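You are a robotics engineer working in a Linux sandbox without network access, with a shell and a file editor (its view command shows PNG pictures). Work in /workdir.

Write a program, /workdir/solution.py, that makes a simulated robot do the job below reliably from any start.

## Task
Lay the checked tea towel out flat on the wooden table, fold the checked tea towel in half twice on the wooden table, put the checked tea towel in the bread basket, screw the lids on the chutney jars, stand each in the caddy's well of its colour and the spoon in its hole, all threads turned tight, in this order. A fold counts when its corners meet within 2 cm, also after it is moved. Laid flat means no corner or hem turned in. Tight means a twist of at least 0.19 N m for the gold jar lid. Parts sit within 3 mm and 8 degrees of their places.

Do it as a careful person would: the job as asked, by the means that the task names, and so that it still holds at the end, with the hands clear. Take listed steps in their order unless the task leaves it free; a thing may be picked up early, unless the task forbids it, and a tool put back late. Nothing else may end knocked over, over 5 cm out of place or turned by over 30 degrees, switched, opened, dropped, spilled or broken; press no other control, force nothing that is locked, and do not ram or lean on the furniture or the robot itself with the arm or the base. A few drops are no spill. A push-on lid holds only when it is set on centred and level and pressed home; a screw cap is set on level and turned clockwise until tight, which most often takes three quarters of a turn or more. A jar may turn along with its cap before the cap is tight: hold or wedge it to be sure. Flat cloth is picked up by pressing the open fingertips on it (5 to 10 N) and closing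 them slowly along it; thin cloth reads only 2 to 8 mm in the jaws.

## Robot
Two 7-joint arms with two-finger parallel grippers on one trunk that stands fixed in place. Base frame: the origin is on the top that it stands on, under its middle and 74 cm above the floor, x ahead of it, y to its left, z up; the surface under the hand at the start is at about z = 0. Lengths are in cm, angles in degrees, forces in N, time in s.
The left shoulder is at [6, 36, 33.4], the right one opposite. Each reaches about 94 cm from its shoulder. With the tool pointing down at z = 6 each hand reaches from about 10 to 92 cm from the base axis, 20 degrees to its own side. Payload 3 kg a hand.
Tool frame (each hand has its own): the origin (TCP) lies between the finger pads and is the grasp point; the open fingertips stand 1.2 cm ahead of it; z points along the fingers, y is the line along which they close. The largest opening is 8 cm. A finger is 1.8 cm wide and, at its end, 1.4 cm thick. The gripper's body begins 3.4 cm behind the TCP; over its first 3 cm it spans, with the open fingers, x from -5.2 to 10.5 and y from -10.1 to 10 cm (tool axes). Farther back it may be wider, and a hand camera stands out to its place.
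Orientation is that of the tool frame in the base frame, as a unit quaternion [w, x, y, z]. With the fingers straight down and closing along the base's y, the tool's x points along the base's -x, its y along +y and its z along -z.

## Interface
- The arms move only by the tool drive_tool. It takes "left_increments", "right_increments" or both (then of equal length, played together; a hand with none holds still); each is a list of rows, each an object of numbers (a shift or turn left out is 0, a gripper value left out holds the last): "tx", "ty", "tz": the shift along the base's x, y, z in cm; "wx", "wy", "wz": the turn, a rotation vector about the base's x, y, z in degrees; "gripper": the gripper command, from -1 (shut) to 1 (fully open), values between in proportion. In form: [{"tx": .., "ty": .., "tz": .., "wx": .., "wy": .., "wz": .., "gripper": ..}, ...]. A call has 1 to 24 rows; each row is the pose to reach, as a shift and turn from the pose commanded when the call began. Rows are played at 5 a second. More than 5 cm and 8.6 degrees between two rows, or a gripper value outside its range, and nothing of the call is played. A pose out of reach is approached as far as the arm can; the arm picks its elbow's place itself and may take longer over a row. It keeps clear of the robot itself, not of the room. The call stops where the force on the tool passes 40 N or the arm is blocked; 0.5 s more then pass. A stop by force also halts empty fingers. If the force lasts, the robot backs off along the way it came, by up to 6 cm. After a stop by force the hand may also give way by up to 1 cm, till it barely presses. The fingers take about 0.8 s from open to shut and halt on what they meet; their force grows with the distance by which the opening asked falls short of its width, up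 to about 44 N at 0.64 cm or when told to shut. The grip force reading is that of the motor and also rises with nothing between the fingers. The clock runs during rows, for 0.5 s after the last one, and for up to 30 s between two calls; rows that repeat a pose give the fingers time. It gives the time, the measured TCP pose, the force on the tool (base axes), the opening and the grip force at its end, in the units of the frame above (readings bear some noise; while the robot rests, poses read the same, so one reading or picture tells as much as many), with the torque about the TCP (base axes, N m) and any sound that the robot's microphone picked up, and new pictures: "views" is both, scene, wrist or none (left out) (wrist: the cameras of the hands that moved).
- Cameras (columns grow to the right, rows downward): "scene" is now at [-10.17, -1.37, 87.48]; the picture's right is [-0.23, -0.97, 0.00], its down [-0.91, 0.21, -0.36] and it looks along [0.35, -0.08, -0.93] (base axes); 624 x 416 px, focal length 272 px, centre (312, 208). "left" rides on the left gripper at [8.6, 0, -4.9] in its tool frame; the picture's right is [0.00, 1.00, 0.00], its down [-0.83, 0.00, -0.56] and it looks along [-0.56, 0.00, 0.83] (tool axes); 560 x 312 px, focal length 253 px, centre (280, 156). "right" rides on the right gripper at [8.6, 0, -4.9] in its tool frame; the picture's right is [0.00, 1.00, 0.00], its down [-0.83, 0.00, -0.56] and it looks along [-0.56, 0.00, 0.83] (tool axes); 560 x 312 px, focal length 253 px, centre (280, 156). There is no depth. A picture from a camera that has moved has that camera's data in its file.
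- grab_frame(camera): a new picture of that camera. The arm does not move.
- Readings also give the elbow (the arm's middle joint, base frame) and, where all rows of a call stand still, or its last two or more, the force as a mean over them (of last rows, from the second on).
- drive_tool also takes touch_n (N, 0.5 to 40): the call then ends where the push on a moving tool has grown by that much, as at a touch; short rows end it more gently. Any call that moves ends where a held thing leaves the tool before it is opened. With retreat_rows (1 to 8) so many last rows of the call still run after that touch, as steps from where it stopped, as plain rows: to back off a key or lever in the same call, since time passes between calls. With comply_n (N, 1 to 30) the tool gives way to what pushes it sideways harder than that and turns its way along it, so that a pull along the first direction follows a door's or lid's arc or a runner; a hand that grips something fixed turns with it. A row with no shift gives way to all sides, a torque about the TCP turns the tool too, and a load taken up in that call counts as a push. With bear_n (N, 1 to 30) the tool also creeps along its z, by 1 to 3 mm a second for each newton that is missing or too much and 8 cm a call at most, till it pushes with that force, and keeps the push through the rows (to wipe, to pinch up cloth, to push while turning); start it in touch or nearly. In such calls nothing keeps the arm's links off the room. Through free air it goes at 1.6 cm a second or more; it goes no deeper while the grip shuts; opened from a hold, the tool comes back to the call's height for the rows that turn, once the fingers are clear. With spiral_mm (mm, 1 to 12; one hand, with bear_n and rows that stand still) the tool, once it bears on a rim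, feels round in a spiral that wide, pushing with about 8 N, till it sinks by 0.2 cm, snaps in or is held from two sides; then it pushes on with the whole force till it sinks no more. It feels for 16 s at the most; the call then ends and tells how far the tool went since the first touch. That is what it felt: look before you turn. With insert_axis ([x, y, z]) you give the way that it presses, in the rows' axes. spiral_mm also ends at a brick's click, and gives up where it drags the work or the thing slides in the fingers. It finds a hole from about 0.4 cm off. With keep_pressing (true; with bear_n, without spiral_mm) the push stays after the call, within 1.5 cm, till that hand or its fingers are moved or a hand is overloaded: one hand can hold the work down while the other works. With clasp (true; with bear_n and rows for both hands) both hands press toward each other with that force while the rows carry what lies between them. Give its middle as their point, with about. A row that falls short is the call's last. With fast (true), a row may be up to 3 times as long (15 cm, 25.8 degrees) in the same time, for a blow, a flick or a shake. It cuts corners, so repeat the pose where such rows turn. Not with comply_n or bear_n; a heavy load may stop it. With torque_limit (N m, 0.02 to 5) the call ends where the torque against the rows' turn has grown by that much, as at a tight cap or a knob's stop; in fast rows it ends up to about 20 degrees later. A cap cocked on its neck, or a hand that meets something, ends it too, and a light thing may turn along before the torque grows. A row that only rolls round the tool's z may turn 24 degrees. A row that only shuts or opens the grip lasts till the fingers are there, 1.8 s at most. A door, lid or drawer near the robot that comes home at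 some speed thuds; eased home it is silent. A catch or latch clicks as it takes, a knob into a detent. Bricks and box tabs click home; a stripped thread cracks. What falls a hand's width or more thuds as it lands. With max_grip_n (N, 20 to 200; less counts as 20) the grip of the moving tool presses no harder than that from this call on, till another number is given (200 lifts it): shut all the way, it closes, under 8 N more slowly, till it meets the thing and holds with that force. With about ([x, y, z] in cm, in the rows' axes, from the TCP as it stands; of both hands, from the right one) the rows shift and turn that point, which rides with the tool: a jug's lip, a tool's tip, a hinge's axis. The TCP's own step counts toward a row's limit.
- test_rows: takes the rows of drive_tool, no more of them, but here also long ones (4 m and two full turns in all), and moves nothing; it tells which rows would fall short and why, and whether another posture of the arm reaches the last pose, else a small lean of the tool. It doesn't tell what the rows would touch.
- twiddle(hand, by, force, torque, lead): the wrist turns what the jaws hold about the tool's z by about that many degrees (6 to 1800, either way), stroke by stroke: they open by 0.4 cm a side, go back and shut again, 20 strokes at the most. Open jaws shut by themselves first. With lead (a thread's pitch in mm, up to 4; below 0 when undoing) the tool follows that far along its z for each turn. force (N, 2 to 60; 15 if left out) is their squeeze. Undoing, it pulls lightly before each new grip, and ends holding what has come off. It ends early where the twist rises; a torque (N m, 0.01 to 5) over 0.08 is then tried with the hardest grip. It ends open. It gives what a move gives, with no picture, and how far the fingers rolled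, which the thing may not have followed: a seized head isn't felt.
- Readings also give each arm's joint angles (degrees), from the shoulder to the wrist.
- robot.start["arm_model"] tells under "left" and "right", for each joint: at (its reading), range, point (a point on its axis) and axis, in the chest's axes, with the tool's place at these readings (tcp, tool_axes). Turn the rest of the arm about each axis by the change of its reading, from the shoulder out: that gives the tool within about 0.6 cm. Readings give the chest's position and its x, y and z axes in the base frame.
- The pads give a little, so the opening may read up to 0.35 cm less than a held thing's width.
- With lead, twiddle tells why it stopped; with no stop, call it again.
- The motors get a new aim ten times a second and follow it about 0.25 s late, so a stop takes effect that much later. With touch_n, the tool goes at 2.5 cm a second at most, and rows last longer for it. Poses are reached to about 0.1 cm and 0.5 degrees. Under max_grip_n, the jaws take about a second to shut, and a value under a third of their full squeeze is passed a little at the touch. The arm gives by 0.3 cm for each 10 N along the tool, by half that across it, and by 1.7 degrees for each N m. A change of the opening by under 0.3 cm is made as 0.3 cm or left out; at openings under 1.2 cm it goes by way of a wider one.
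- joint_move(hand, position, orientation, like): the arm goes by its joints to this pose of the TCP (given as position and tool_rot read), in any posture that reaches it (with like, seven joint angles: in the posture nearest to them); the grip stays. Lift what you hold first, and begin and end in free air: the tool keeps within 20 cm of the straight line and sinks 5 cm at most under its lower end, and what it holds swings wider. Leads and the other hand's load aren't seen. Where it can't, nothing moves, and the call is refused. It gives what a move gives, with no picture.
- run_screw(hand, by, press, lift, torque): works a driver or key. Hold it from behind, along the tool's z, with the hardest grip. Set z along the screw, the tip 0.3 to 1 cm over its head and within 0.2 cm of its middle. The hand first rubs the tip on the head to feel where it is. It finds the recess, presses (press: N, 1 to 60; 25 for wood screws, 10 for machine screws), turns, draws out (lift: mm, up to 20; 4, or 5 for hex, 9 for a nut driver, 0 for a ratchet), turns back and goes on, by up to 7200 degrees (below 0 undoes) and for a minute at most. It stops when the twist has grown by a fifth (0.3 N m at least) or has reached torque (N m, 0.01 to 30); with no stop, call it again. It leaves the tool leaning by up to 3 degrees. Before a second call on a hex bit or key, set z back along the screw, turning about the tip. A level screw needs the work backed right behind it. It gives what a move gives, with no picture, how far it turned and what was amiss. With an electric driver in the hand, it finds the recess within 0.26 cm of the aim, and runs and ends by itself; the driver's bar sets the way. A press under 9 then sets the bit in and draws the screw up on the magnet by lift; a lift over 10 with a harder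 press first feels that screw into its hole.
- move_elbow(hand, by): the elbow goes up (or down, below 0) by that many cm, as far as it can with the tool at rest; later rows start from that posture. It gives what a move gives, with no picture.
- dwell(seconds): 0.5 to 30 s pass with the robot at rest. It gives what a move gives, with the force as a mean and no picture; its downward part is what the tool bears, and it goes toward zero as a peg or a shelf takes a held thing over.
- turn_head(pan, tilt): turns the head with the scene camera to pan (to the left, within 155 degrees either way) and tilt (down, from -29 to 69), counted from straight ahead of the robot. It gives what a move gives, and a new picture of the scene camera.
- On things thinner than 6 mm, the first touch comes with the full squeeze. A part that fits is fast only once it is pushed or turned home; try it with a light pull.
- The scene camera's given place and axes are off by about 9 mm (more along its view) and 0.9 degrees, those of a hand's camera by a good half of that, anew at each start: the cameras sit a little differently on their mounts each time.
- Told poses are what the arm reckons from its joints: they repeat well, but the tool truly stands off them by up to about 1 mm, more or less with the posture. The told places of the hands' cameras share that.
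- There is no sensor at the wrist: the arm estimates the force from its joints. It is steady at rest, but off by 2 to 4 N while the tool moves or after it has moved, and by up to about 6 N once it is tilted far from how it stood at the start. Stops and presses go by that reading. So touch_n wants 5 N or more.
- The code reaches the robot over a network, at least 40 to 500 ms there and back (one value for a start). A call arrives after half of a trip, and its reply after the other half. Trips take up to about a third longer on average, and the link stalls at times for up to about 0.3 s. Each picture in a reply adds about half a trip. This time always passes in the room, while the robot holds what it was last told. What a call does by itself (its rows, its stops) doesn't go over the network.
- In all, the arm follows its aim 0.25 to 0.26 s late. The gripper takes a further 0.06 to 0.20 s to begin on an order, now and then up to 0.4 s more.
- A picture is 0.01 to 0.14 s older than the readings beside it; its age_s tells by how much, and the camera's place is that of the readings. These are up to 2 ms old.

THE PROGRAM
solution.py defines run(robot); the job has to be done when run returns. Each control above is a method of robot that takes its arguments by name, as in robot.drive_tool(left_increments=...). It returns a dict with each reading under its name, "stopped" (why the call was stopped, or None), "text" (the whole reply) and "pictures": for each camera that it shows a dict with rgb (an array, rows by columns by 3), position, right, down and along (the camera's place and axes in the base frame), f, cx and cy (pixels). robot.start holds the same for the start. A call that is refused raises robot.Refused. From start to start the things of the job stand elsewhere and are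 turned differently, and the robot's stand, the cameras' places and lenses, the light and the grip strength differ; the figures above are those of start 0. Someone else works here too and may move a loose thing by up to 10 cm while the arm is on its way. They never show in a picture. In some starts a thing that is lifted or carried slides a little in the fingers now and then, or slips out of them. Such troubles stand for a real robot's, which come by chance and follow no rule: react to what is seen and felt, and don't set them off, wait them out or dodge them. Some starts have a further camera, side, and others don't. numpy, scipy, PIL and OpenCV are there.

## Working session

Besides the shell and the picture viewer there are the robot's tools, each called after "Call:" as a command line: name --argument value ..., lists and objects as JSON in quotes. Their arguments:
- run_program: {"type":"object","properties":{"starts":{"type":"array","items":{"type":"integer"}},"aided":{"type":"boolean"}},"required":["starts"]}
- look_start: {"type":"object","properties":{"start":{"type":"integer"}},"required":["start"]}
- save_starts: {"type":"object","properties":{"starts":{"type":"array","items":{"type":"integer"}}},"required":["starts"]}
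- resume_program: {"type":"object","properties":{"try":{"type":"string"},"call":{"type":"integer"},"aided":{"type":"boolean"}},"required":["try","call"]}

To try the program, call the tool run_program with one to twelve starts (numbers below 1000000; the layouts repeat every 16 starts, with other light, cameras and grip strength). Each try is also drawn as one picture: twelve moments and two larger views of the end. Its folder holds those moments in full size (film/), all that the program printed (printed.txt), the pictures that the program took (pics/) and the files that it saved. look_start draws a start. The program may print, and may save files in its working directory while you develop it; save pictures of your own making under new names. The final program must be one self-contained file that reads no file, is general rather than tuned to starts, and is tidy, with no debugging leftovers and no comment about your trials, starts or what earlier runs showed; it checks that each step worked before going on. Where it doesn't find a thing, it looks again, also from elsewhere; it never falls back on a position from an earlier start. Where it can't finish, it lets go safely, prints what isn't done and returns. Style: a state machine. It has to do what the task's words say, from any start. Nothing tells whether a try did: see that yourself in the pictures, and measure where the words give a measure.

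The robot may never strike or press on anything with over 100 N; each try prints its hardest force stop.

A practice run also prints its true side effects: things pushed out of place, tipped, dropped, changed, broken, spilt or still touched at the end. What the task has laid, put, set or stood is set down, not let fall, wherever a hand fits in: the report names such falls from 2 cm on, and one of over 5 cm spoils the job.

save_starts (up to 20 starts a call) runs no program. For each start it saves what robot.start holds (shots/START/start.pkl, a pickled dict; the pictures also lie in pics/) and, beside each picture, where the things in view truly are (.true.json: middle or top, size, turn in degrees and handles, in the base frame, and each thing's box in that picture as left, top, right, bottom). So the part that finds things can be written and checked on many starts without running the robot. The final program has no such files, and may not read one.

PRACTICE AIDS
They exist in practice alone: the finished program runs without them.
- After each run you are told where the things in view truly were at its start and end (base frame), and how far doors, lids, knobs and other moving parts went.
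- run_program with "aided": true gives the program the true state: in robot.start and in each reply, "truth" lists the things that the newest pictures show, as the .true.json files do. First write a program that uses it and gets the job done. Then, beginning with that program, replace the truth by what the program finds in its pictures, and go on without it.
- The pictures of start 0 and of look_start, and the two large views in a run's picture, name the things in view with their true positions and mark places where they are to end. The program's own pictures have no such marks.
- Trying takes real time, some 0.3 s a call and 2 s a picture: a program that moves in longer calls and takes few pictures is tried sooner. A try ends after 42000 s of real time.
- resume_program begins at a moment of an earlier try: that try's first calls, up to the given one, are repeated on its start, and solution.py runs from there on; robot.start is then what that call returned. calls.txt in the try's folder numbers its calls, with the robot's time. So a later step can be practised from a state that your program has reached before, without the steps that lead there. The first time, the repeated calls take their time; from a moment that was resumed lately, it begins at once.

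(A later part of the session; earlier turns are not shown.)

```bash
cd /workdir && cat src/a_base.py src/b_view.py src/d_towel.py src/e_basket.py
```

```text
"""Folds the tea towel into the bread basket, closes the chutney jars and fills the caddy.

Lengths are in cm, angles in degrees and forces in N, all in the base frame. A pose is
[x, y, z, yaw, lean, roll]: with the last three at zero the fingers point down and close along y;
lean tips them toward the heading `yaw` (away from the hand camera), roll toward `yaw` + 90.
"""
import contextlib
import itertools
import math

import cv2
import numpy as np
from scipy import ndimage
from scipy.optimize import least_squares
from scipy.spatial.transform import Rotation

HANDS = ("left", "right")
SHOULDER = {"left": np.array([6.0, 36.0]), "right": np.array([6.0, -36.0])}
MID_YAW = {"left": -45.0, "right": 45.0}  # middle of the wrist's range, counted from the arm's heading
YAW_RANGE = 158.0
MAX_ROWS = 24
ROW_KEYS = ("tx", "ty", "tz", "wx", "wy", "wz")


class Setback(Exception):
    """A step did not work as planned; the state machine looks again and repeats it."""


class OutOfReach(Setback):
    """A hand did not get to a pose."""


# ---------------------------------------------------------------- geometry

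def vec(*values):
    return np.array(values, float)


def norm(v):
    return float(np.linalg.norm(v))


def unit(v):
    return np.asarray(v, float) / max(norm(v), 1e-9)


def heading(v):
    return math.degrees(math.atan2(v[1], v[0]))


def toward(angle):
    return vec(math.cos(math.radians(angle)), math.sin(math.radians(angle)))


def left_of(v):
    return vec(-v[1], v[0])


def nearest_turn(angle, wanted, period=360.0):
    """The angle, changed by whole periods, that lies nearest to `wanted`."""
    return (angle - wanted + period / 2) % period - period / 2 + wanted


def pose(xy, z, yaw=0.0, lean=0.0, roll=0.0):
    return vec(xy[0], xy[1], z, yaw, lean, roll)


def shifted(p, xy=(0.0, 0.0), z=0.0, yaw=0.0):
    return p + pose(xy, z, yaw)


def at_height(p, z):
    return pose(p, z, *p[3:])


def rotation(p):
    return Rotation.from_euler("ZXY", [p[3], p[5], 180.0 - p[4]], degrees=True)


def mid_yaw(hand, xy):
    """The yaw at which the wrist stands in the middle of its range over this place."""
    return heading(np.asarray(xy[:2]) - SHOULDER[hand]) + MID_YAW[hand]


def gripper_value(opening):
    return float(np.clip(opening / 4.0 - 1.0, -1.0, 1.0))


def rows_along(poses, opening=None):
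    """The rows that lead from the first of these poses through the others."""
    rows, turn = [], np.zeros(3)
    for p in poses[1:]:
        short = (rotation(p) * rotation(poses[0]).inv()).as_rotvec(degrees=True)
        turn = min((short + 360 * k * unit(short) for k in (-1, 0, 1)), key=lambda t, last=turn: norm(t - last))
        rows.append(dict(zip(ROW_KEYS, map(float, np.r_[p[:3] - poses[0][:3], turn]))))
        if opening is not None:
            rows[-1]["gripper"] = gripper_value(opening)
    return rows


# ---------------------------------------------------------------- motion

class Arms:
    """Moves the hands through poses and keeps the newest readings."""

    def __init__(self, robot):
        self.robot = robot
        self.reading = robot.start

    def call(self, name, **arguments):
        try:
            reply = getattr(self.robot, name)(**arguments)
        except self.robot.Refused as refusal:
            raise Setback(f"{name} was refused: {refusal}") from refusal
        if "left_position" in reply:
            self.reading = reply
        return reply

    def rotation(self, hand):
        w, x, y, z = self.reading[hand + "_tool_rot"]
        return Rotation.from_quat([x, y, z, w])

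    def pose(self, hand):
        position = self.reading[hand + "_position"]
        yaw, roll, pitch = self.rotation(hand).as_euler("ZXY", degrees=True)
        return vec(*position, nearest_turn(yaw, mid_yaw(hand, position)), nearest_turn(180.0 - pitch, 0.0), roll)

    def width(self, hand):
        return self.reading[hand + "_width"]

    def force(self, hand):
        return np.array(self.reading[hand + "_ft_force"], float)

    def stopped_by(self, words):
        return words in (self.reading["stopped"] or "")

    def play(self, rows, **options):
        """Plays raw rows, given for each hand; tells whether all of them were played."""
        increments = {hand + "_increments": list(hand_rows) for hand, hand_rows in rows.items()}
        return not self.call("drive_tool", **increments, **options)["stopped"]

    def _steps(self, paths, step):
        """Cuts the hands' paths into equally many poses that are short enough for a row each."""
        steps = {hand: [self.pose(hand)] for hand in paths}
        for index in range(max(len(path) for path in paths.values())):
            goals = [path[min(index, len(path) - 1)] for path in paths.values()]
            changes = [goal - steps[hand][-1] for hand, goal in zip(paths, goals)]
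            count = math.ceil(max(max(norm(c[:3]) / step, np.abs(c[3:]).sum() / 8.3, 1e-3) for c in changes))
            for hand, change in zip(paths, changes):
                start = steps[hand][-1]
                steps[hand] += [start + change * i / count for i in range(1, count + 1)]
        return steps

    def move(self, step=4.5, opening=None, touch_n=None, max_grip_n=None, **paths):
        """Moves each named hand to a pose or through a list of poses.

        Returns True on arrival and False where `touch_n` ended the move; any other stop is a setback.
        """
        paths = {hand: np.atleast_2d(np.array(path, float)) for hand, path in paths.items()}
        options = {key: value for key, value in (("touch_n", touch_n), ("max_grip_n", max_grip_n)) if value}
        steps = self._steps(paths, step)
        for first in range(0, len(next(iter(steps.values()))) - 1, MAX_ROWS):
            chunk = {hand: poses[first:first + MAX_ROWS + 1] for hand, poses in steps.items()}
            if not self.play({hand: rows_along(poses, opening) for hand, poses in chunk.items()}, **options):
                if touch_n and self.stopped_by("as was asked"):
                    return False
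                raise Setback(self.reading["stopped"].split(";")[0])
            for hand, poses in chunk.items():
                now = self.pose(hand)
                if norm(now[:3] - poses[-1][:3]) > 1.5 or (rotation(now) * rotation(poses[-1]).inv()).magnitude() > 0.15:
                    raise OutOfReach(f"the {hand} hand fell short of {np.round(poses[-1], 1).tolist()}")
        return True

    def lift(self, hand, z, **options):
        """Raises the hand straight up to this height, if it is lower."""
        if self.pose(hand)[2] < z - 0.2:
            self.move(**{hand: at_height(self.pose(hand), z)}, **options)

    def grip(self, hands, opening, **options):
        hands = [hands] if isinstance(hands, str) else hands
        self.play({hand: [{"gripper": gripper_value(opening)}] * 2 for hand in hands}, **options)

    def reaches(self, hand, path):
        """Tells whether the hand can follow this path from where it is."""
        corners = [self.pose(hand)] + list(np.atleast_2d(np.array(path, float)))
        poses = corners[:1]
        for a, b in zip(corners, corners[1:]):
            count = math.ceil(max(np.abs(b - a)[3:].sum() / 60.0, 1e-3))
            poses += [a + (b - a) * i / count for i in range(1, count + 1)]
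        reply = self.robot.test_rows(**{hand + "_increments": rows_along(poses)})
        return hand + " hand would fall short" not in reply


# ---------------------------------------------------------------- pictures

CAMERA_MOUNT = vec(8.6, 0.0, -4.9)


def view_pose(xy, height, yaw, lean=-30.0):
    """The hand's pose that puts its camera at this height straight over xy."""
    p = pose(xy, height, yaw, lean)
    p[:3] -= rotation(p).apply(CAMERA_MOUNT)
    return p


class Lens:
    """What has been learnt about one camera: how it sits on its mount, and how it sees the table's colour."""

    def __init__(self):
        self.mount = np.zeros(6)
        self.wood = None


class View:
    """One picture with the place and axes of its camera."""

    def __init__(self, picture, lens):
        self.lens = lens
        self.rgb = np.asarray(picture["rgb"], np.float32)
        self.f, self.centre = picture["f"], vec(picture["cx"], picture["cy"]) - 0.5
        self.told_position = np.array(picture["position"], float)
        self.told_axes = Rotation.from_matrix(np.array([picture["right"], picture["down"], picture["along"]]).T)
        if lens.wood is None:
            lens.wood = np.median(log_chroma(self.rgb).reshape(-1, 2), axis=0)

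    @property
    def position(self):
        return self.told_position + self.told_axes.apply(self.lens.mount[:3])

    @property
    def axes(self):
        return (self.told_axes * Rotation.from_rotvec(self.lens.mount[3:], degrees=True)).as_matrix()

    def project(self, points):
        local = (points - self.position) @ self.axes
        return self.centre + self.f * local[..., :2] / np.maximum(local[..., 2:], 1e-3)

    def ground(self, pixels, z):
        """Where the rays of these pixels meet the level z."""
        slopes = (np.asarray(pixels, float) - self.centre) / self.f
        rays = np.concatenate([slopes, np.ones_like(slopes[..., :1])], axis=-1) @ self.axes.T
        return self.position[:2] + rays[..., :2] * (z - self.position[2]) / rays[..., 2:]

    def sample(self, xy, z):
        """The colours at a grid of places; NaN outside the picture."""
        pixels = self.project(with_height(xy, z)).astype(np.float32)
        return cv2.remap(self.rgb, np.clip(pixels, -9, 9999), None, cv2.INTER_LINEAR, borderValue=(np.nan,) * 3)

    def tint(self, rgb):
        """Redness and yellowness of colours, counted from the table's."""
        chroma = log_chroma(rgb) - self.lens.wood
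        return chroma[..., 0], chroma[..., 1]


def with_height(xy, z):
    xy = np.asarray(xy, float)
    return np.concatenate([xy, np.broadcast_to(np.asarray(z, float), xy.shape[:-1])[..., None]], axis=-1)


def log_chroma(rgb):
    logs = np.log(rgb + 6.0)
    return logs[..., :2] - logs[..., 1:]


class Grid:
    """A map of part of the table; rows run along y and columns along x."""

    def __init__(self, low, high, cell):
        self.low, self.cell = np.array(low, float), cell
        self.xy = np.stack(np.meshgrid(*(np.arange(a, b, cell) for a, b in zip(low, high))), axis=-1)

    def disc(self, radius):
        n = round(radius / self.cell)
        return (np.hypot(*np.mgrid[-n:n + 1, -n:n + 1]) <= radius / self.cell).astype(np.uint8)

    def mean_over(self, image, radius):
        disc = self.disc(radius).astype(np.float32)
        return cv2.filter2D(image.astype(np.float32), -1, disc / disc.sum(), borderType=cv2.BORDER_CONSTANT)

    def mean_where(self, image, valid, spread):
        """The mean of the valid cells round each cell; far from them, the mean of them all."""
        total, weight = (cv2.GaussianBlur(np.float32(part), (0, 0), spread / self.cell) for part in (image * valid, valid))
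        return (total + 1e-3 * total.sum() / max(weight.sum(), 1e-6)) / (weight + 1e-3)

    def at(self, image, xy):
        """The image's values at these places; zero off the map."""
        cells = (np.asarray(xy, float) - self.low) / self.cell
        return ndimage.map_coordinates(image.astype(np.float32), [cells[..., 1], cells[..., 0]], order=1)


# ---------------------------------------------------------------- finding the towel

LENGTH, WIDTH, CHECK = 39.6, 31.5, 1.98
FINGER_ROW = 228  # a hand camera sees its own fingers below this row


class Corner:
    """A point of the towel's outline, the heading from it into the cloth, and how like a true corner it looks."""

    def __init__(self, xy, inward, likeness):
        self.xy, self.inward, self.likeness = xy, inward, likeness


class Rectangle:
    """A rectangle on the table; `ahead` is the direction of its sides that lies nearest to x."""

    def __init__(self, centre, yaw, depth, breadth):
        self.centre, self.yaw, self.depth, self.breadth = centre, yaw, depth, breadth
        self.ahead, self.left = toward(yaw), toward(yaw + 90)

    def point(self, ahead, left):
        return self.centre + np.multiply.outer(ahead, self.ahead) + np.multiply.outer(left, self.left)

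    def corners(self):
        return self.point(self.depth / 2 * vec(-1, -1, 1, 1), self.breadth / 2 * vec(-1, 1, 1, -1))


def checks(along, across):
    """The redness of the weave at these distances from the outer edges of a red check."""
    first, second = (np.clip(0.5 + 1.5 * np.sin(np.pi * d / CHECK), 0, 1) for d in (along, across))
    return 0.25 * (first + second) + 0.5 * first * second


def correlation(a, b):
    a, b = (x - x.mean(axis=-1, keepdims=True) for x in (a, b))
    return (a * b).sum(axis=-1) / np.sqrt((a * a).sum(axis=-1) * (b * b).sum(axis=-1) + 1e-9)


class Towel:
    """The towel as one picture shows it, mapped onto the level z. Its red checks tell it from other things."""

    def __init__(self, view, near, reach=32.0, z=0.15, last_row=FINGER_ROW):
        grid = self.grid = Grid(near - reach, near + reach, 0.14)
        colours = view.sample(grid.xy, z)
        seen = np.isfinite(colours[..., 0]) & (view.project(with_height(grid.xy, z))[..., 1] < last_row)
        red, yellow = (np.where(seen, tint, 0).astype(np.float32)
                       for tint in view.tint(cv2.GaussianBlur(np.nan_to_num(colours), (0, 0), 1.0)))
        self.redness = red
        spots = cv2.morphologyEx(((red > 0.12) & (red - yellow > 0.3)).astype(np.uint8), cv2.MORPH_OPEN, grid.disc(0.3))
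        labels, count = ndimage.label(cv2.dilate(spots, grid.disc(2.2)))
        numbers = [ndimage.label(spots * (labels == label))[1] for label in range(1, count + 1)]
        self.found = max(numbers, default=0) >= 3
        if not self.found:
            return
        mask = self.cloth_around(spots * (labels == 1 + np.argmax(numbers)), red, yellow, seen)
        contour = max(cv2.findContours(mask, cv2.RETR_EXTERNAL, cv2.CHAIN_APPROX_NONE)[0], key=cv2.contourArea)
        self.mask = cv2.drawContours(np.zeros_like(mask), [contour], 0, 1, cv2.FILLED)
        self.soft_mask = cv2.GaussianBlur(self.mask.astype(np.float32), (0, 0), 1.0)
        self.outline = grid.low + grid.cell * contour[:, 0]
        self.centre = grid.xy[self.mask > 0].mean(axis=0)
        self.area = self.mask.sum() * grid.cell ** 2
        self.in_sight = cv2.erode(seen.astype(np.uint8), grid.disc(0.7), borderValue=0)
        self.whole = bool(self.in_sight[contour[:, 0, 1], contour[:, 0, 0]].all())

    def cloth_around(self, spots, red, yellow, seen):
        """Cloth is less yellow than the wood next to it, even where that shines."""
        grid = self.grid
        distance = ndimage.distance_transform_edt(spots == 0) * grid.cell
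        core = cv2.morphologyEx(spots, cv2.MORPH_CLOSE, grid.disc(2.4)) > 0
        shade = yellow - 0.6 * np.maximum(red - yellow - 0.15, 0)
        cloth = grid.mean_where(shade, core & (cv2.dilate(spots, grid.disc(0.3)) == 0), 2.0)
        shade = np.minimum(shade - cloth, 0.3)
        wood = grid.mean_over(cv2.dilate(grid.mean_over(shade * seen, 0.4), grid.disc(1.5)), 0.8)
        for _ in range(3):
            mask = seen & (((shade < wood / 2) & (distance < 3.4)) | (core & (shade < 0.09)))
            mask = cv2.morphologyEx(mask.astype(np.uint8), cv2.MORPH_OPEN, grid.disc(0.15))
            bare = seen & (ndimage.binary_fill_holes(cv2.dilate(mask, grid.disc(0.3))) == 0) & (shade > 0.02)
            wood = grid.mean_where(shade, bare, 0.6)
        return mask

    def corners(self, least=0.72):
        """The true corners that lie flat and free, the clearest first."""
        cover = self.grid.at(self.grid.mean_over(self.mask, 2.0), self.outline)
        peaks = (cover == ndimage.minimum_filter1d(cover, 31, mode="wrap")) & (cover > 0.15) & (cover < 0.4)
        peaks &= self.grid.at(self.in_sight, self.outline) > 0.9
        fitted = sorted((self.fit_corner(xy) for xy in self.outline[peaks]), key=lambda corner: -corner.likeness)
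        return [corner for i, corner in enumerate(fitted)
                if corner.likeness > least and all(norm(corner.xy - other.xy) > 2 for other in fitted[:i])]

    def inward_at(self, xy, radius):
        close = (self.mask > 0) & (np.linalg.norm(self.grid.xy - xy, axis=2) < radius)
        return heading(self.grid.xy[close].mean(axis=0) - xy)

    def fit_corner(self, guess):
        """Fits two square edges to the outline here and compares the cloth between them with the weave."""
        steps = np.arange(0.3, 4.6, 0.3)
        rim = np.concatenate([np.c_[steps, 0 * steps + gap] for gap in (0.2, 0.45, -0.2, -0.45)])
        rim, side = np.r_[rim, rim[:, ::-1]], np.tile(np.sign(rim[:, 1]), 2)
        shifts, inward = np.arange(-0.75, 0.76, 0.15), self.inward_at(guess, 3.5)
        places = guess + np.array(list(itertools.product(shifts, shifts)))
        best = (-1.0,)
        for angle in inward + np.arange(-12, 12.1, 2):
            edges = np.array([toward(angle - 45), toward(angle + 45)])
            fits = (2 * self.grid.at(self.soft_mask, places[:, None] + rim @ edges) - 1) @ side / len(side)
            best = max(best, (fits.max(), angle, places[fits.argmax()], edges), key=lambda trial: trial[0])
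        fit, angle, xy, edges = best
        patch = np.array(list(itertools.product(steps, steps)))
        weaves = np.array([checks(*(patch + CHECK * vec(*phase)).T) for phase in itertools.product((0, 1), (0, 1))])
        return Corner(xy, angle, min(fit, correlation(weaves, self.grid.at(self.redness, xy + patch @ edges)).max()))

    def tip(self, direction):
        """The end of the towel in this direction: a true corner if one lies there, else its farthest point."""
        reach = self.outline @ direction
        corners = [corner for corner in self.corners(0.6) if corner.xy @ direction > reach.max() - 2.5]
        xy = self.outline[reach.argmax()]
        return corners[0] if corners else Corner(xy, self.inward_at(xy, 7.0), 0.0)

    def near_side(self):
        """The right and left ends of the longest straight stretch of the outline that faces the robot."""
        hull = cv2.convexHull(self.outline.astype(np.float32))
        points = cv2.approxPolyDP(hull, 0.9, True)[:, 0].astype(float)
        sides = [sorted(ends, key=lambda xy: xy[1]) for ends in zip(points, np.roll(points, 1, axis=0))]
        return max(sides, key=lambda ends: (ends[1][1] - ends[0][1]) * (ends[0][0] + ends[1][0] < 2 * self.centre[0]))

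    def rectangle(self):
        """The rectangle along the outline's four sides, and how far the outline strays from it."""
        centre, _, angle = cv2.minAreaRect(self.outline.astype(np.float32))
        centre, yaw = np.array(centre), nearest_turn(angle, 0.0, 90.0)
        for _ in range(3):
            local = (self.outline - centre) @ np.array([toward(yaw), toward(yaw + 90)]).T
            sides = np.c_[local, -local]
            nearest = (sides - sides.max(axis=0)).argmax(axis=1)
            offsets = np.array([np.median(sides[nearest == i, i]) for i in range(4)])
            across, gaps = (sides[np.arange(len(sides)), (nearest + k) % 4] for k in (1, 0))
            gaps = gaps - offsets[nearest]
            centre = centre + (offsets[:2] - offsets[2:]) / 2 @ np.array([toward(yaw), toward(yaw + 90)])
            yaw -= math.degrees(np.clip(gaps, -0.5, 0.5) @ across / (across @ across))
        box = Rectangle(centre, yaw, *(offsets[:2] + offsets[2:] + self.grid.cell))
        missing = max(np.linalg.norm(self.outline - corner, axis=1).min() for corner in box.corners())
        return box, max(np.abs(gaps).max(), missing - 0.3)

    def evenness(self, box):
        """How well the worst patch of the rectangle shows one regular weave that runs along its sides."""
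        steps = np.arange(-2.8, 2.9, 0.4)
        patch = np.array(list(itertools.product(steps, steps)))
        phases = np.arange(0, 2 * CHECK, CHECK / 6)
        weaves = np.array([checks(*(patch + phase).T) for phase in itertools.product(phases, phases)])
        spans = [np.linspace(3.4 - size / 2, size / 2 - 3.4, round(size / 3.5)) for size in (box.depth, box.breadth)]
        return min(correlation(weaves, self.grid.at(self.redness, box.point(*(patch + middle).T))).max()
                   for middle in itertools.product(*spans))


# ---------------------------------------------------------------- finding the basket

BASKET_LENGTH, BASKET_WIDTH, BASKET_RIM, BASKET_FLOOR = 28.0, 23.0, 3.8, 0.5


def find_basket(view, near, reach):
    """The basket's rim as a rectangle, or None. Wicker is more golden than the table and all else on it."""
    grid = Grid(near - reach - 19, near + reach + 19, 0.25)
    red, yellow = view.tint(view.sample(grid.xy, BASKET_RIM))
    known = np.nan_to_num(yellow, nan=-1.0) > -0.2
    gold = np.where(known, np.clip((yellow - red) / 0.12, 0, 1) - 0.5, 0).astype(np.float32)

    def band(yaw, offset):
        """Points along the rim's straight parts, so far outside its edge."""
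        along, across = (np.linspace(2.5 - size / 2, size / 2 - 2.5, 24) for size in (BASKET_LENGTH, BASKET_WIDTH))
        box = Rectangle(np.zeros(2), yaw, BASKET_LENGTH, BASKET_WIDTH)
        return np.array([box.point(along, side * (BASKET_WIDTH / 2 + offset)) for side in (-1, 1)]
                        + [box.point(side * (BASKET_LENGTH / 2 + offset), across) for side in (-1, 1)])

    def best_place(yaw):
        kernel = np.zeros((161, 161), np.float32)
        for offset in (-0.7, -0.3, 0.3, 0.7):
            columns, rows = np.rint(band(yaw, offset) / grid.cell).astype(int).reshape(-1, 2).T + 80
            np.add.at(kernel, (rows, columns), -np.sign(offset))
        score = cv2.filter2D(gold, -1, kernel, borderType=cv2.BORDER_CONSTANT)
        best = np.unravel_index(score.argmax(), score.shape)
        return score[best], yaw, tuple(grid.xy[best])

    rough = max(map(best_place, range(-90, 90, 4)))[1]
    _, yaw, centre = max(map(best_place, range(rough - 3, rough + 4)))
    sides = (grid.at(gold, centre + band(yaw, -0.5)) - grid.at(gold, centre + band(yaw, 0.7))).mean(axis=1)
    if min(sides[:2].max(), sides[2:].max()) < 0.45 or norm(centre - near) > reach:
        return None
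    return Rectangle(vec(*centre), yaw, BASKET_LENGTH, BASKET_WIDTH)
```

```bash
cd /workdir && cat src/f_robot.py src/z_main.py; cat dev/r5.py dev/full.py dev/build.sh; cat dev/resume.txt
```

```text
# ---------------------------------------------------------------- planning moves

FINGERTIP = 1.24  # how far the TCP stands over what the fingertips touch
PLY = 0.12  # how thick one layer of cloth is
PARKED = {"left": pose((48, 40), 30, -20), "right": pose((38, -52), 30, 30)}
HUB = {"left": pose((32, 10), 22, -60), "right": pose((25, 6), 18, 80)}
ROBOT_POSTS = [(6, 36, 9.5, 60), (6, -36, 9.5, 60), (0, 0, 7.5, 90)]  # x, y, radius and height
WRIST_POINTS = [(*(radius * toward(angle)), z) for angle in range(0, 360, 30)
                for radius, z in ((4.5, -11), (5, -16), (6, -21), (6, -27))]
WALL = 78.3
STAND_FRONT, STAND_END, STAND_TOP, STAND_SLOPE = 50.0, 3.0, 26.6, 2.1  # the wedge that is left to the leaflet


def hand_points(opening):
    """Points on the outside of the fingers, the gripper's body and its camera, in tool axes."""
    fingers = [(x, side * (opening / 2 + y), z) for side in (-1, 1) for x in (-0.9, 0.9)
               for z, thickness in ((1.2, 1.4), (-1.0, 2.0), (-3.4, 2.8)) for y in (0, thickness)]
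    body = [(x, y, z) for x in (-3.2, 0, 3.2) for y in np.linspace(-10.2, 10.2, 11) for z in (-3.4, -10)]
    camera = [(x, y, -4.7) for x in (-5.4, 5.5, 8, 10.9) for y in (-2, 0, 2)]
    return np.array(fingers + body + camera)


def clearance(p, opening, posts):
    """The least gap between the hand at this pose and a number of upright posts."""
    points, posts = rotation(p).apply(hand_points(opening)) + p[:3], np.array(posts + ROBOT_POSTS)
    beside = np.linalg.norm(points[:, None, :2] - posts[:, :2], axis=2) - posts[:, 2]
    return float(np.maximum(beside, points[:, None, 2] - posts[:, 3]).min())


def room_at_back(p):
    """The least gap between the hand and wrist at this pose and the wall or the leaflet before it."""
    x, y, z = (rotation(p).apply(np.r_[hand_points(5.0), WRIST_POINTS]) + p[:3]).T
    before = (z - STAND_SLOPE * (x - STAND_FRONT)) / math.hypot(1, STAND_SLOPE)
    return float(min(np.max([y - STAND_END, z - STAND_TOP, before], axis=0).min(), WALL - x.max()))


def contact_height(p, layers):
    """How high the TCP stands when the fingertips meet so many layers of cloth."""
    lean = math.radians(abs(p[4]))
    return FINGERTIP * math.cos(lean) + 0.9 * math.sin(lean) + 0.04 + PLY * layers


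def tipped(p, direction, angle):
    """The pose rolled so that the fingers tip toward this direction, which lowers the finger on the other side."""
    return pose(p, p[2], p[3], p[4], math.copysign(angle, direction @ toward(p[3] + 90)))


class Worker(Arms):
    """The arms together with their cameras."""

    def __init__(self, robot):
        super().__init__(robot)
        self.lenses = {hand: Lens() for hand in HANDS}

    def view(self, hand):
        return View(self.call("grab_frame", camera=hand)["pictures"][hand], self.lenses[hand])

    def route(self, hand, goal, over):
        """A clear way to the goal that stays at the height `over` or above and is in reach, or None."""
        now = self.pose(hand)
        rise, arrive = (at_height(p, max(p[2], over)) for p in (now, goal))
        hub = at_height(HUB[hand], max(HUB[hand][2], over))
        margin = min(3.0, room_at_back(now), room_at_back(goal)) - 0.3
        retreats = [shifted(now, shift, 4) for shift in (16 * unit(SHOULDER[hand] + (25, 0) - now[:2]), (-18, 0))]
        before = pose((min(goal[0], STAND_FRONT - 8), goal[1]), *arrive[2:])
        for path in ([rise, arrive, goal], [rise, pose(hub, hub[2], *now[3:]), hub, before, arrive, goal],
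                     *([shifted(now, z=2), p, at_height(p, max(p[2], over)), arrive, goal] for p in retreats)):
            passed = np.concatenate([np.linspace(a, b, 15) for a, b in zip(path, path[1:])])
            if min(map(room_at_back, passed)) > margin and self.reaches(hand, path):
                return path
        return None

    def travel(self, hand, goals, over=16.0, **options):
        """Goes to the first of these poses that can be reached, and returns it."""
        for goal in np.atleast_2d(goals):
            path = self.route(hand, goal, over)
            if path is not None:
                with contextlib.suppress(OutOfReach):
                    self.move(**{hand: path}, **options)
                    return goal
        raise OutOfReach(f"the {hand} hand cannot reach {np.round(np.atleast_2d(goals)[0], 1).tolist()}")

    def look_down(self, hand, xy, height, lean=-22.0, over=16.0):
        """A picture from straight above a place."""
        side = 1 if hand == "right" else -1
        self.travel(hand, [view_pose(xy, height, side * yaw, lean) for yaw in (45, 10, 80, -25, 120)], over)
        return self.view(hand)

    def feel_down(self, hand, z, step=0.5, force=6):
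        """Lowers the hand toward this height till it touches something; returns the height where it stands."""
        self.move(**{hand: at_height(self.pose(hand), z)}, step=step, touch_n=force)
        return self.pose(hand)[2]

    def holds(self, hand, least, most):
        return least < self.width(hand) < most and self.reading[hand + "_gripper_force"] > 2

    def park(self, hand):
        if norm(self.pose(hand)[:3] - PARKED[hand][:3]) > 1:
            self.travel(hand, PARKED[hand], over=22.0)

    def pinch(self, grasps, opening, layers=1):
        """Presses the open fingertips on flat cloth and closes them slowly along it; tells whether they hold it."""
        touch = {hand: contact_height(p, layers) for hand, p in grasps.items()}
        self.press_down({hand: at_height(p, touch[hand]) for hand, p in grasps.items()}, opening)
        rise = {hand: float(np.clip(self.pose(hand)[2] - touch[hand], -0.15, 0.6)) for hand in grasps}
        for _ in range(3):
            widths = np.r_[np.linspace(opening, 0, math.ceil(opening / 0.72) + 1)[1:], 0, 0]
            if self.play({hand: [{"gripper": gripper_value(width), "tx": 0.001 * i, "tz": rise[hand]}
                                 for i, width in enumerate(widths)] for hand in grasps}):
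                break
            opening, rise = max(0.1, *(self.width(hand) for hand in grasps)), dict.fromkeys(grasps, -0.1)
        self.move(**{hand: at_height(self.pose(hand), touch[hand] + 2.0) for hand in grasps}, opening=0, step=1.5)
        return all(self.has_cloth(hand) for hand in grasps)

    def press_down(self, touching, opening):
        """Eases the open fingertips down to a little below these poses, where they bear with about 7 N."""
        self.move(**{hand: shifted(p, z=2.5) for hand, p in touching.items()}, opening=opening, step=3.0)
        descent = [{"tz": z - 2.5} for z in (1.5, 0.8, 0.45, 0.3, 0.2, 0.1, 0.0, -0.1, -0.2, -0.27, -0.27)]
        self.play(dict.fromkeys(touching, descent))

    def scoop(self, pins, outward, opening, layers):
        """Takes up all layers at an edge of the towel.

        One finger pins them at the place given for the hand, while the other one, on the `outward`
        side, scrapes along the table toward it.
        """
        def at(pin, width):
            roll = math.atan2(0.04 + PLY * layers, max(width, 1.5) + 1.4)
            z = contact_height(pin, layers) - width / 2 * math.sin(roll)
            return tipped(pose(pin[:2] + max(width, 0.8) / 2 * outward, z, *pin[3:]), -outward, math.degrees(roll))

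        self.press_down({hand: at(pin, opening) for hand, pin in pins.items()}, opening)
        widths = np.r_[np.linspace(opening, 0, 11)[1:], 0, 0]
        self.play_grips({hand: [at(pin, opening)] + [shifted(at(pin, width), z=-0.2) for width in widths]
                         for hand, pin in pins.items()}, widths)
        self.move(**{hand: pose(self.pose(hand), 3.5, *pin[3:]) for hand, pin in pins.items()}, opening=0, step=1.5)

    def play_grips(self, paths, widths):
        """Goes from the first pose of each path through the others, a row each, with these openings of the jaws."""
        return self.play({hand: [dict(row, gripper=gripper_value(width), tx=row["tx"] + 0.001 * i)
                                 for i, (row, width) in enumerate(zip(rows_along(path), widths))]
                          for hand, path in paths.items()})

    def has_cloth(self, hand):
        return self.holds(hand, 0.1, 2.5)

    def check_cloth(self, *hands):
        for hand in hands:
            if not self.has_cloth(hand):
                raise Setback(f"the {hand} hand has no hold on the towel")

    def carry(self, step=3.0, **paths):
        self.move(step=step, opening=0, **paths)
        self.check_cloth(*paths)

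    def release(self, hands, opening=3.5, z=12.0):
        """Opens the fingers and raises the hands straight up."""
        self.play({hand: [{"gripper": gripper_value(opening)}] for hand in hands})
        self.move(**{hand: at_height(self.pose(hand), max(z, self.pose(hand)[2])) for hand in hands})


# ---------------------------------------------------------------- the state machine

def work_through(work, state, restart, patience):
    """Runs states till one returns None. After a setback it recovers and goes on from `restart`."""
    for _ in range(patience):
        try:
            state = state()
        except Setback as setback:
            print(f"{state.__name__}: {setback}")
            with contextlib.suppress(Setback):
                work.recover()
            state = restart
        if state is None:
            return True
    return False


def run(robot):
    worker = Worker(robot)
    towel, jars = TowelWork(worker), JarWork(worker)

    def get_ready():
        jars.calibrate_cameras()
        jars.search("left", jars.take_stock, "a jar, a lid or the caddy")
        towel.posts = [(*xy, *size) for xy in jars.jars.values() for size in ((5.0, 2.7), (2.7, 5.7))]

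    for work, state, patience in ((jars, get_ready, 4), (towel, towel.survey, 70), (jars, jars.choose_step, 60)):
        if not work_through(work, state, state, patience):
            with contextlib.suppress(Setback):
                work.recover()
            break
    for hand in HANDS:
        with contextlib.suppress(Setback):
            worker.park(hand)
    undone = towel.undone() + jars.undone()
    print("Not done: " + "; ".join(undone) + "." if undone else "The job is done.")
def run(robot):
    hooks(); globals()['instrument'] = lambda *a: None
    w, J, T, spec = restore(robot)
    try: exec(' '.join(spec) or '_wt(T, T.survey, T.survey, 8)')
    except Setback as e: log("SETBACK", e)
    log('end call', NCALL[0])
_run, _wt = run, work_through
def hook(cls, name, after=None):
    f = getattr(cls, name)
    def g(self, *a, **k):
        log(name, getattr(self, 'colour', ''), self.worker.reading['time_s'], 'call', NCALL[0])
        try: r = f(self, *a, **k)
        except Setback as e: log('SETBACK', e); raise
        if after: after(self)
        return r
    g.__name__ = name; setattr(cls, name, g)
def after(cls, name, fn):
    f = getattr(cls, name)
    def g(self, *a, **k):
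        r = f(self, *a, **k); fn(self, r, *a); return r
    g.__name__ = name; setattr(cls, name, g)
def hooks():
    instrument(None, None)
    for n in 'survey hang_from_corner stretch_diagonal spread_from_edge spread_from_side lay_flat smooth bring_back fold_once fold_again recover wipe_open fetch'.split():
        if hasattr(TowelWork, n): hook(TowelWork, n)
    hook(TowelWork, 'put_in_basket'); hook(TowelWork, 'check_basket', lambda T: log('   BASKET', T.basket.centre, T.basket.yaw, tw(), spreadc()))
    for n in 'take_spoon cap_jar screw_lid reseat_lid stand_jar stand_spoon check_result recover'.split(): hook(JarWork, n)
    after(Worker, 'scoop', lambda w, r, pins, *a: (log('   scoop', *['%s %s w%.2f' % (h[0], pins[h][:2], w.width(h)) for h in pins]), [w.view(h) for h in pins if VIEWS]))
    after(TowelWork, 'far_edge', lambda T, r, g, *a: log('   far_edge', g, '->', r[0], '%.1f' % heading(r[1]), tw()))
    _g = Worker.grip
    def grip(self, h, o, **k):
        _g(self, h, o, **k)
        if o == 0: log('   grip', h, self.width(h))
    Worker.grip = grip
    _fb = find_basket
    def fb(view, near, reach):
        r = _fb(view, near, reach); t = [x for x in true('basket') if 'centre' in x]
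        log('   basket', r and (r.centre, r.yaw), t and (t[0]['centre'][:2], t[0]['yaw'] + 90)); return r
    globals()['find_basket'] = fb
VIEWS = True
def work_through(work, state, *a):
    if isinstance(work, TowelWork):
        w = work.worker; log('MOUNTS', [l.mount.tolist() for l in w.lenses.values()]); log('WOOD', [l.wood.tolist() for l in w.lenses.values()]); log('POSTS', np.array(work.posts).tolist())
    return _wt(work, state, *a)
def run(robot):
    hooks()
    import traceback, sys; sys.stdout = _LOG
    try: _run(robot)
    except Exception: log(traceback.format_exc()); builtins.print('CRASH', file=sys.__stdout__)
    finally:
        log('end call', NCALL[0], round(time.time() - _T0)); pickle.dump(TRUTH.get('all'), open('truth.pkl', 'wb'))
#!/bin/bash
cd /workdir; cat src/[a-y]_*.py dev/dbg.py "$@" > solution.py; python3 -m py_compile solution.py && (python3 -m pyflakes solution.py 2>/dev/null | head)
090_start3 1 1 137 go(T,8)
```

```bash
cd /workdir && cat dev/dbg.py dev/clib.py dev/flib.py dev/f3.py dev/f4.py; ls runs | tail -8; ls runs/101_start3/pics | tr '\n' ' '; cat runs/101_start3/log.txt | cut -c1-260 | tail -40
```

```text
# ---- dev only
import builtins, time, json, pickle
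_LOG = open('log.txt', 'a')
def log(*a): builtins.print(*a, file=_LOG, flush=True)
np.set_printoptions(precision=2, suppress=True, linewidth=200)
TRUTH = {}
_T0 = time.time()
_call = Arms.call
def _traced(self, name, **kw):
    out = _call(self, name, **kw)
    if out.get('truth'): TRUTH['now'] = out['truth']; TRUTH.setdefault('all', []).append((out.get('time_s'), out['truth']))
    if out.get('stopped') and 'as was asked' not in out['stopped']: log('  STOP', out['time_s'], out['stopped'][:140])
    return out
Arms.call = _traced
def true(name):
    return [t for t in TRUTH.get('now', []) if name in t['name']]
def st(a, h, tag):
    L = a.reading; log(tag, 't', L['time_s'], a.pose(h), 'F', L[h + '_ft_force'], 'Tz', L[h + '_torque'][2], 'w', L[h + '_width'], 'g', L[h + '_gripper_force'], 'j', [round(x) for x in L[h + '_joint angles']])
def variant():
    f = '/workdir/dev/variant.txt'; k = int(open(f).read()); open(f, 'w').write(str(k + 1)); log('variant', k); return k
NCALL = [0]
def _count(robot_call):
    def f(self, *a, **k):
        NCALL[0] += 1; return robot_call(self, *a, **k)
    return f
Arms.call = _count(Arms.call); Arms.reaches = _count(Arms.reaches)
MOUNTS = {}
def tw():
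    t = true('towel'); return '' if not t else 'open %.2f top %.1f ' % (t[0]['lies_open'], t[0]['top_z']) + str(t[0]['own_corners']).replace(' ', '')
def instrument(w, T):
    _look = TowelWork.look
    def look(self, hand, xy, *a, **k):
        r = _look(self, hand, xy, *a, **k); s = ''
        if r.found:
            b, st = r.rectangle(); s = '%s %.1fx%.1f y%.1f s%.2f e%.2f' % (b.centre, b.depth, b.breadth, b.yaw, st, r.evenness(b) if min(b.depth, b.breadth) > 8 else 0) + ' ' + ' '.join('(%.1f,%.1f|%.2f)' % (*c.xy, c.likeness) for c in r.corners(.6))
        log('   look', hand[0], r.found and r.whole, s, '\n        ', tw(), spreadc() if self.stage > 2 else ''); return r
    TowelWork.look = look
    _p = Worker.pinch
    def pinch(self, g, *a, **k):
        try: return _p(self, g, *a, **k)
        finally: log('   pinch', *['%s %s w%.2f' % (h[0], g[h][[0, 1, 3]], self.width(h)) for h in g])
    Worker.pinch = pinch
    _t = TowelWork.tauten
    def taut(self, l):
        r = _t(self, l); log('   taut %.1f' % r, self.worker.force('left')); return r
    TowelWork.tauten = taut
def machine(w, T, state, limit=14, stop=()):
    n = 0
    while state and n < limit and state.__name__ not in stop:
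        n += 1; log(state.__name__, w.reading['time_s'], 'call', NCALL[0])
        try: state = state()
        except Setback as e:
            log('SETBACK', e)
            try: T.recover()
            except Setback as e: log('SETBACK in recover', e)
            state = T.survey
    log('end', w.reading['time_s'], 'call', NCALL[0], round(time.time() - _T0))
    pickle.dump(TRUTH.get('all'), open('truth.pkl', 'wb'))
def restore(robot):
    """dev/resume.txt: one line per resume, 'rundir stage laid state stop1,stop2'"""
    spec = open('/workdir/dev/resume.txt').read().split('\n')[variant()].split(); log(spec)
    w = Worker(robot); w.reading = dict(w.reading); w.reading['pictures'] = pickle.load(open('/workdir/shots/0/start.pkl', 'rb'))['pictures']
    J = JarWork(w); T = TowelWork(w); instrument(w, T)
    for line in open('/workdir/runs/%s/log.txt' % spec[0]):
        k, _, v = line.partition(' ')
        if k in ('MOUNTS', 'WOOD', 'POSTS'): log(line.strip()); v = eval(v)
        if k == 'MOUNTS':
            for l, m in zip(w.lenses.values(), v): l.mount = np.array(m)
        if k == 'WOOD':
            for l, m in zip(w.lenses.values(), v): l.wood = np.array(m)
        if k == 'POSTS': T.posts = [tuple(p) for p in v]
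    T.place = CLEAR_AREA; T.stage = int(spec[1]); T.laid = bool(int(spec[2])); NCALL[0] = int(spec[3])
    if 'left_position' not in w.reading: w.call('dwell', seconds=0.5)
    return w, J, T, spec[4:]
def see(w, tag):
    w.call('grab_frame', camera='scene'); log('  ', tag, tw())
def watch(w):
    _c, _g = Worker.carry, Worker.grip
    def carry(self, *a, **k):
        _c(self, *a, **k); see(self, 'carried')
    def grip(self, h, o, **k):
        if o == 0: self.view(h)
        _g(self, h, o, **k); log('   grip', h, o, self.width(h))
    Worker.carry, Worker.grip = carry, grip
def spreadc():
    t = true('towel')
    if not t: return ''
    c = np.array(t[0]['own_corners']); return 'SPREAD %.2f' % np.linalg.norm(c[:, None] - c, axis=2).max()
def see(w, tag):
    w.call('grab_frame', camera='scene'); log('  ', tag, tw(), spreadc())
def go(T, n, state='survey'): _wt(T, getattr(T, state), T.survey, n)
def gauge(w, hand, pts, yaw=0):
    for xy in pts:
        w.move(**{hand: [at_height(w.pose(hand), 6), pose(xy, 6, yaw)]}, opening=1.0)
        w.press_down({hand: pose(xy, 1.35, yaw)}, 1.0); log('  gauge', xy, w.pose(hand), w.force(hand))
    w.lift(hand, 8)
def sweep(w, grasps, opening, thick, press=0.27):
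    """grasps: hand -> (pin, yaw, lean, out)"""
    def at(hand, width):
        pin, yaw, lean, out = grasps[hand]; roll = math.atan2(thick, max(width, 1.5) + 1.4); l = math.radians(abs(lean))
        return pose(pin + out * max(width, 0.8) / 2 * toward(yaw + 90), FINGERTIP * math.cos(l) + 0.9 * math.sin(l) + thick - width / 2 * math.sin(roll), yaw, lean, -out * math.degrees(roll))
    w.press_down({h: at(h, opening) for h in grasps}, opening)
    for h in grasps: log('  F', h, w.force(h), w.reading[h + '_torque'], w.pose(h), at(h, opening))
    widths = np.r_[np.linspace(opening, 0, 11)[1:], 0, 0]
    rows = {h: rows_along([at_height(at(h, opening), w.pose(h)[2])] + [shifted(at(h, k), z=-press) for k in widths]) for h in grasps}
    w.play({h: [dict(row, gripper=gripper_value(k), tx=row["tx"] + 0.001 * i) for i, (row, k) in enumerate(zip(rows[h], widths))] for h in grasps})
    for h in grasps: log('  F', h, w.force(h), w.width(h), w.reading['stopped'])
    w.move(**{h: pose(w.pose(h), 3.5, *grasps[h][1:3]) for h in grasps}, opening=0, step=1.5); log('  sweep w', *[w.width(h) for h in grasps])
def corners_true(w):
    w.call('grab_frame', camera='scene'); return np.array(true('towel')[0]['own_corners'])
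def shift_strip(T, y=31.9, g=True):
    w = T.worker; T.find_towel(); T.misfit(HALVED); box = T.box
    if g: gauge(w, 'left', [box.point(box.depth / 2 - 2, 0), box.point(box.depth / 2 + 3, 0)], -90)
    T.slide(box.point(0, 12), vec(47.4, y) - box.centre, 2); T.find_towel(); T.misfit(HALVED); log('call', NCALL[0])
def fold2k(T, inset=4.3, op=5.5, thick=0.27, ll=22, rl=14, top=26, back=4.1, z=2.4, stop=0):
    w = T.worker; T.find_towel(); T.misfit(HALVED); box = T.box; L = box.breadth
    a, b = 1.9 - box.depth / 2, box.depth / 2 - 1.7; span = b - a; log('span', span)
    G = {'right': (box.point(a, inset - L / 2), box.yaw, rl, -1), 'left': (box.point(b, inset - L / 2), box.yaw - 180, ll, 1)}
    def Q(s, h, roll=0, dx=0): return {'right': pose(box.point(a + dx, s - L / 2), h, box.yaw, rl, roll), 'left': pose(box.point(b + dx, s - L / 2), h, box.yaw - 180, ll, -roll)}
    def path(*st): return {h: [Q(*s)[h] for s in st] for h in HANDS}
    w.move(left=[pose((58, 36), 30, -90), pose((58, 34), 20, box.yaw - 180, ll), Q(inset - op / 2, 10)['left']], opening=op)
    w.travel('right', Q(inset - op / 2, 10)['right'], over=12, opening=op); w.view('left'); w.view('right')
    sweep(w, G, op, thick); w.view('left'); w.view('right'); see(w, 'pinched')
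    if stop: return
    w.carry(**path((inset, 8), (2.5, 16), (2.0, top)), step=2.5); see(w, 'lifted'); w.view('left'); w.view('right')
    c = corners_true(w); far = c[np.argsort(c[:, 1])[2:], :2].mean(axis=0) - box.point(box.depth / 2, -L / 2); S, dx = far @ box.left, far @ box.ahead; log('  end at', S, dx)
    w.carry(**path((S - 19, 19.5), (S - 13, 16.5, 0, dx), (S - back - 3, 9, 0, dx)), step=2.0); see(w, 'over'); w.view('left'); w.view('right')
    c = corners_true(w); far = c[np.argsort(c[:, 2])[:2], :2].mean(axis=0) - box.point(box.depth / 2, -L / 2); S, dx = far @ box.left, far @ box.ahead; log('  end at', S, dx)
    w.carry(**path((S - back - 0.7, z + 2, 0, dx), (S - back, z, 0, dx)), step=1.5); see(w, 'placed'); w.view('left'); w.view('right'); log('call', NCALL[0])
    w.grip(HANDS, 5.5); see(w, 'opened'); w.view('left'); w.view('right')
    w.release(HANDS, 5.5); T.stage = QUARTERED; T.find_towel(); log('call', NCALL[0])
def pass1(T, longest=35, end=((46, 5, 0, 0), (43, 2.2, 0, 0))):
    worker = T.worker
    T.towel = towel = T.look("left", CLEAR_AREA, 47); held = worker.pose("right")[:2]
    corners = [corner for corner in towel.corners() if 31.5 < norm(corner.xy - held) < 40 and corner.xy[0] > held[0] + 8]
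    side = math.copysign(1, nearest_turn(heading(held - corners[0].xy) - corners[0].inward, 0))
    T.pinch_edges({"left": corners[0]}, {"left": side})
    worker.carry(left=[at_height(worker.pose("left"), 8)], right=[pose((44, 10), 10, 90)])
    worker.carry(**abreast(29, [(48, 26, 22, 0, 0), (50, 26, 34, 10, 10)]))
    span = T.tauten(longest); y = 11.7 + span / 2
    worker.carry(**abreast(span, [(56, y, 34, 25, 15), (72, y, 33, 55, 15)]), step=4.0); see(worker, 'hang'); log('call', NCALL[0])
    worker.carry(**abreast(span, [(72, y, 29, 55, 15), (67, y, 26, 45, 15), (57, y, 16.5, 20, 10)] + [(x, y, z, t, l) for x, z, t, l in end]), step=2.5)
    see(worker, 'laid'); worker.view('left'); worker.view('right'); log('call', NCALL[0])
    worker.grip(HANDS, 5.0); worker.release(HANDS, 5.0); T.place = CLEAR_AREA; T.find_towel(); log('call', NCALL[0])
def wipe2(T, z=2.15, reach=3.3, press=0.45):
    w = T.worker; P0 = {h: w.pose(h) for h in HANDS}; d = toward(88)
    def go(st):
        rows = {h: rows_along([w.pose(h)] + [pose(P0[h][:2] + (s + k / 2) * d, zz, *P0[h][3:]) for s, zz, k in st]) for h in HANDS}
        w.play({h: [dict(r, gripper=gripper_value(k)) for r, (_, _, k) in zip(rows[h], st)] for h in HANDS})
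    go([(-0.6, 2.6, 1.5), (-1.2, 2.6, 3.5), (-1.6, 2.6, 5.5), (-1.6, 2.6, 7), (-1.6, 2.5, 7)]); see(w, 'opened'); w.view('left'); w.view('right')
    go([(s, z, 7 - max(0, s + 1)) for s in np.linspace(-1, reach, 6)]); see(w, 'wiped'); w.view('left'); w.view('right')
    k = 6 - reach
    go([(reach, z - press * i / 4, k) for i in (1, 2, 3, 4, 4)]); see(w, 'pressed'); log(w.force('left'), w.force('right'), w.pose('left')[2], w.pose('right')[2]); w.view('left')
    go([(reach, z + 1, k), (reach, z + 3, k)]); see(w, 'lifted'); w.view('left'); w.view('right')
    w.release(HANDS, k); T.stage = QUARTERED; T.find_towel(); log('call', NCALL[0])
def spread16(T):
    worker = T.worker
    T.towel = towel = T.look("left", CLEAR_AREA, 47); held = worker.pose("right")[:2]
    corners = [corner for corner in towel.corners() if 31.5 < norm(corner.xy - held) < 40 and corner.xy[0] > held[0] + 8]
    side = -math.copysign(1, nearest_turn(heading(held - corners[0].xy) - corners[0].inward, 0))
    def grasp(c):
        along, inward = c.inward + 45 * side, c.inward - 45 * side
        return pose(c.xy + 1.3 * toward(along) + (EDGE_INSET - EDGE_OPENING / 2) * toward(inward), 0, along + 180)
    g = T.hover({'left': grasp(corners[0])}, EDGE_OPENING)
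    T.pinch_all({'left': pose(grasp(T.confirm('left', corners[0])), *g['left'][2:])}, EDGE_OPENING)
    worker.carry(left=[at_height(worker.pose("left"), 8)], right=[pose((44, 10), 10, 90)])
    def both(span, st):
        p = abreast(span, st); p['left'] = [pose(q, q[2], 0, q[5], -25) for q in p['left']]; return p
    worker.carry(**both(29, [(48, 25, 22, 0, 0), (44, 25, 35, 0, 0)]))
    span = T.tauten(32); y = 27.5; worker.view('left'); worker.view('right')
    paths = both(span, [(40, y, 35, 0, 0), (40, y, 29, 0, 0), (57, y, 22, 30, 15)])
    paths["left"] += [pose((60, 44), 19, 0, 25, -25), pose((65, 44), 12, 10, 15, -15), pose((66, 44), 3.5, 10, 15, 0)]
    paths["right"] += [pose((59, 15), 19, 80, -5, -25), pose((63, 19), 12, 50, 15), pose((64, 20), 3.5, 50, 15)]
    worker.carry(**paths); worker.release(HANDS); T.place, T.laid = CLEAR_AREA, False
    T.find_towel(); log('call', NCALL[0]); T.lay_flat(); T.find_towel(); log('call', NCALL[0])
def corners_true(w):
    w.call('grab_frame', camera='scene'); return np.array(true('towel')[0]['own_corners'])
def iron(w, xy, depth=0.3, t=0, yaw=-90, op=0, hand='left'):
    w.move(**{hand: [at_height(w.pose(hand), 6), pose(xy, 6, yaw)]}, opening=op)
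    w.move(**{hand: pose(xy, 2.0, yaw)}, step=1.0); w.move(**{hand: pose(xy, 1.5 - depth, yaw)}, step=0.2)
    if t: w.call('dwell', seconds=t)
    f = w.force(hand); see(w, 'on %s F%.0f' % (xy, f[2])); w.move(**{hand: pose(xy, 6, yaw)}, step=2); w.call('dwell', seconds=0.5); see(w, 'off t=%s' % t)
def exp1(T):
    w = T.worker; w.travel('left', pose((60, 47), 12, -90), over=14)
    iron(w, vec(60.4, 47.9)); iron(w, vec(60.4, 47.9), t=8); iron(w, vec(60.4, 47.9), depth=0.8); iron(w, vec(59.4, 47.9), depth=0.8); iron(w, vec(62.2, 48.5), depth=0.8); w.view('left')
094_start3
095_start2
096_start3
097_start2
098_start8
099_start3
100_start3
101_start3
171_left.json 171_left.png 177_left.json 177_left.png 183_left.json 183_left.png 184_right.json 184_right.png 186_left.json 186_left.png 187_right.json 187_right.png 202_left.json 202_left.png 211_left.json 211_left.png 219_left.json 219_left.png 224_left.json 224_left.png 225_right.json 225_right.png 227_left.json 227_left.png 228_right.json 228_right.png 241_left.json 241_left.png 246_right.json 246_right.png 250_right.json 250_right.png 256_right.json 256_right.png 261_right.json 261_right.png variant 0
['090_start3', '1', '1', '137', 'go(T,8)']
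MOUNTS [[-0.19827122595540292, -0.4385490667320877, -0.6129201480692604, 0.31612894519546725, 0.4440705181079079, -0.22158312827502358], [0.1686463676630553, -0.2829013604873049, 0.2644050285550013, -0.25374398820291166, 0.040759043264033096, 0.108764834461848
WOOD [[0.3167991638183594, 0.33024168014526367], [0.3220834732055664, 0.3285040855407715]]
POSTS [[31.109714388724235, 18.061869204191744, 5.0, 2.7], [31.109714388724235, 18.061869204191744, 2.7, 5.7], [23.189177085172258, 17.59165731874316, 5.0, 2.7], [23.189177085172258, 17.59165731874316, 2.7, 5.7]]
survey  243.7 call 137
   look l True [57.97 29.96] 31.9x39.6 y-0.1 s0.53 e0.91 (73.5,50.1|0.89) (73.5,10.1|0.89) (42.2,49.7|0.88) (42.1,10.1|0.87) 
         open 1.00 top 0.9 [[42.4,10.5,0.1],[73.5,10.1,0.1],[73.5,49.8,0.1],[42.5,49.3,0.1]] 
fold_once  246.9 call 140
   scoop l [46.54 48.47] w0.25 r [46.5  12.47] w0.25
   far_edge [59.47 29.96] -> [61.57 29.73] 0.2 open 0.59 top 19.4 [[44.1,10.2,18.0],[61.3,10.0,0.1],[61.0,49.3,0.1],[44.2,49.1,17.3]]
wipe_open  278.9 call 155
survey  298.0 call 164
   look l True [53.29 29.52] 16.0x40.2 y0.2 s0.62 e0.92 (61.7,9.6|0.89) (45.7,9.1|0.89) (45.6,49.8|0.80) (61.6,49.5|0.71) 
         open 0.51 top 1.7 [[61.4,10.0,1.1],[61.5,9.9,0.1],[60.4,49.5,0.1],[61.2,48.4,1.6]] 
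bring_back  302.3 call 167
survey  312.2 call 172
   look l True [53.06 31.99] 16.1x40.6 y0.4 s0.80 e0.91 (61.4,12.0|0.90) (45.4,11.5|0.88) (45.1,52.4|0.77) (61.1,52.3|0.64) 
         open 0.52 top 1.6 [[61.1,12.3,1.1],[61.3,12.2,0.1],[60.1,52.0,0.1],[60.8,51.0,1.6]] 
fold_again  316.1 call 175
   scoop l [59.56 16.54] w0.67 r [46.96 16.45] w0.62
   far_edge [53.05 33.49] -> [53.95 33.5 ] 86.7 open 0.25 top 26.9 [[61.0,14.0,25.4],[60.9,13.9,24.7],[60.9,33.2,0.1],[61.5,32.3,1.6]]
wipe_open  352.9 call 192
survey  358.3 call 194
   look l True [53.56 23.93] 16.4x20.3 y-0.2 s0.46 e0.92 (45.5,34.2|0.89) (61.8,33.9|0.88) (62.0,13.8|0.87) (45.2,13.7|0.86) 
         open 0.25 top 2.6 [[61.5,34.0,0.4],[61.5,33.4,1.9],[60.7,33.4,0.1],[61.7,32.7,0.1]] SPREAD 1.97
put_in_basket  371.8 call 202
   basket (array([ 21.5 , -57.25]), -1) ([21.6, -57.3], -1.0)
   scoop r [53.53 16.48] w0.39
   basket (array([ 20.75, -57.  ]), 1) ([21.6, -57.3], -1.0)
end call 225
```

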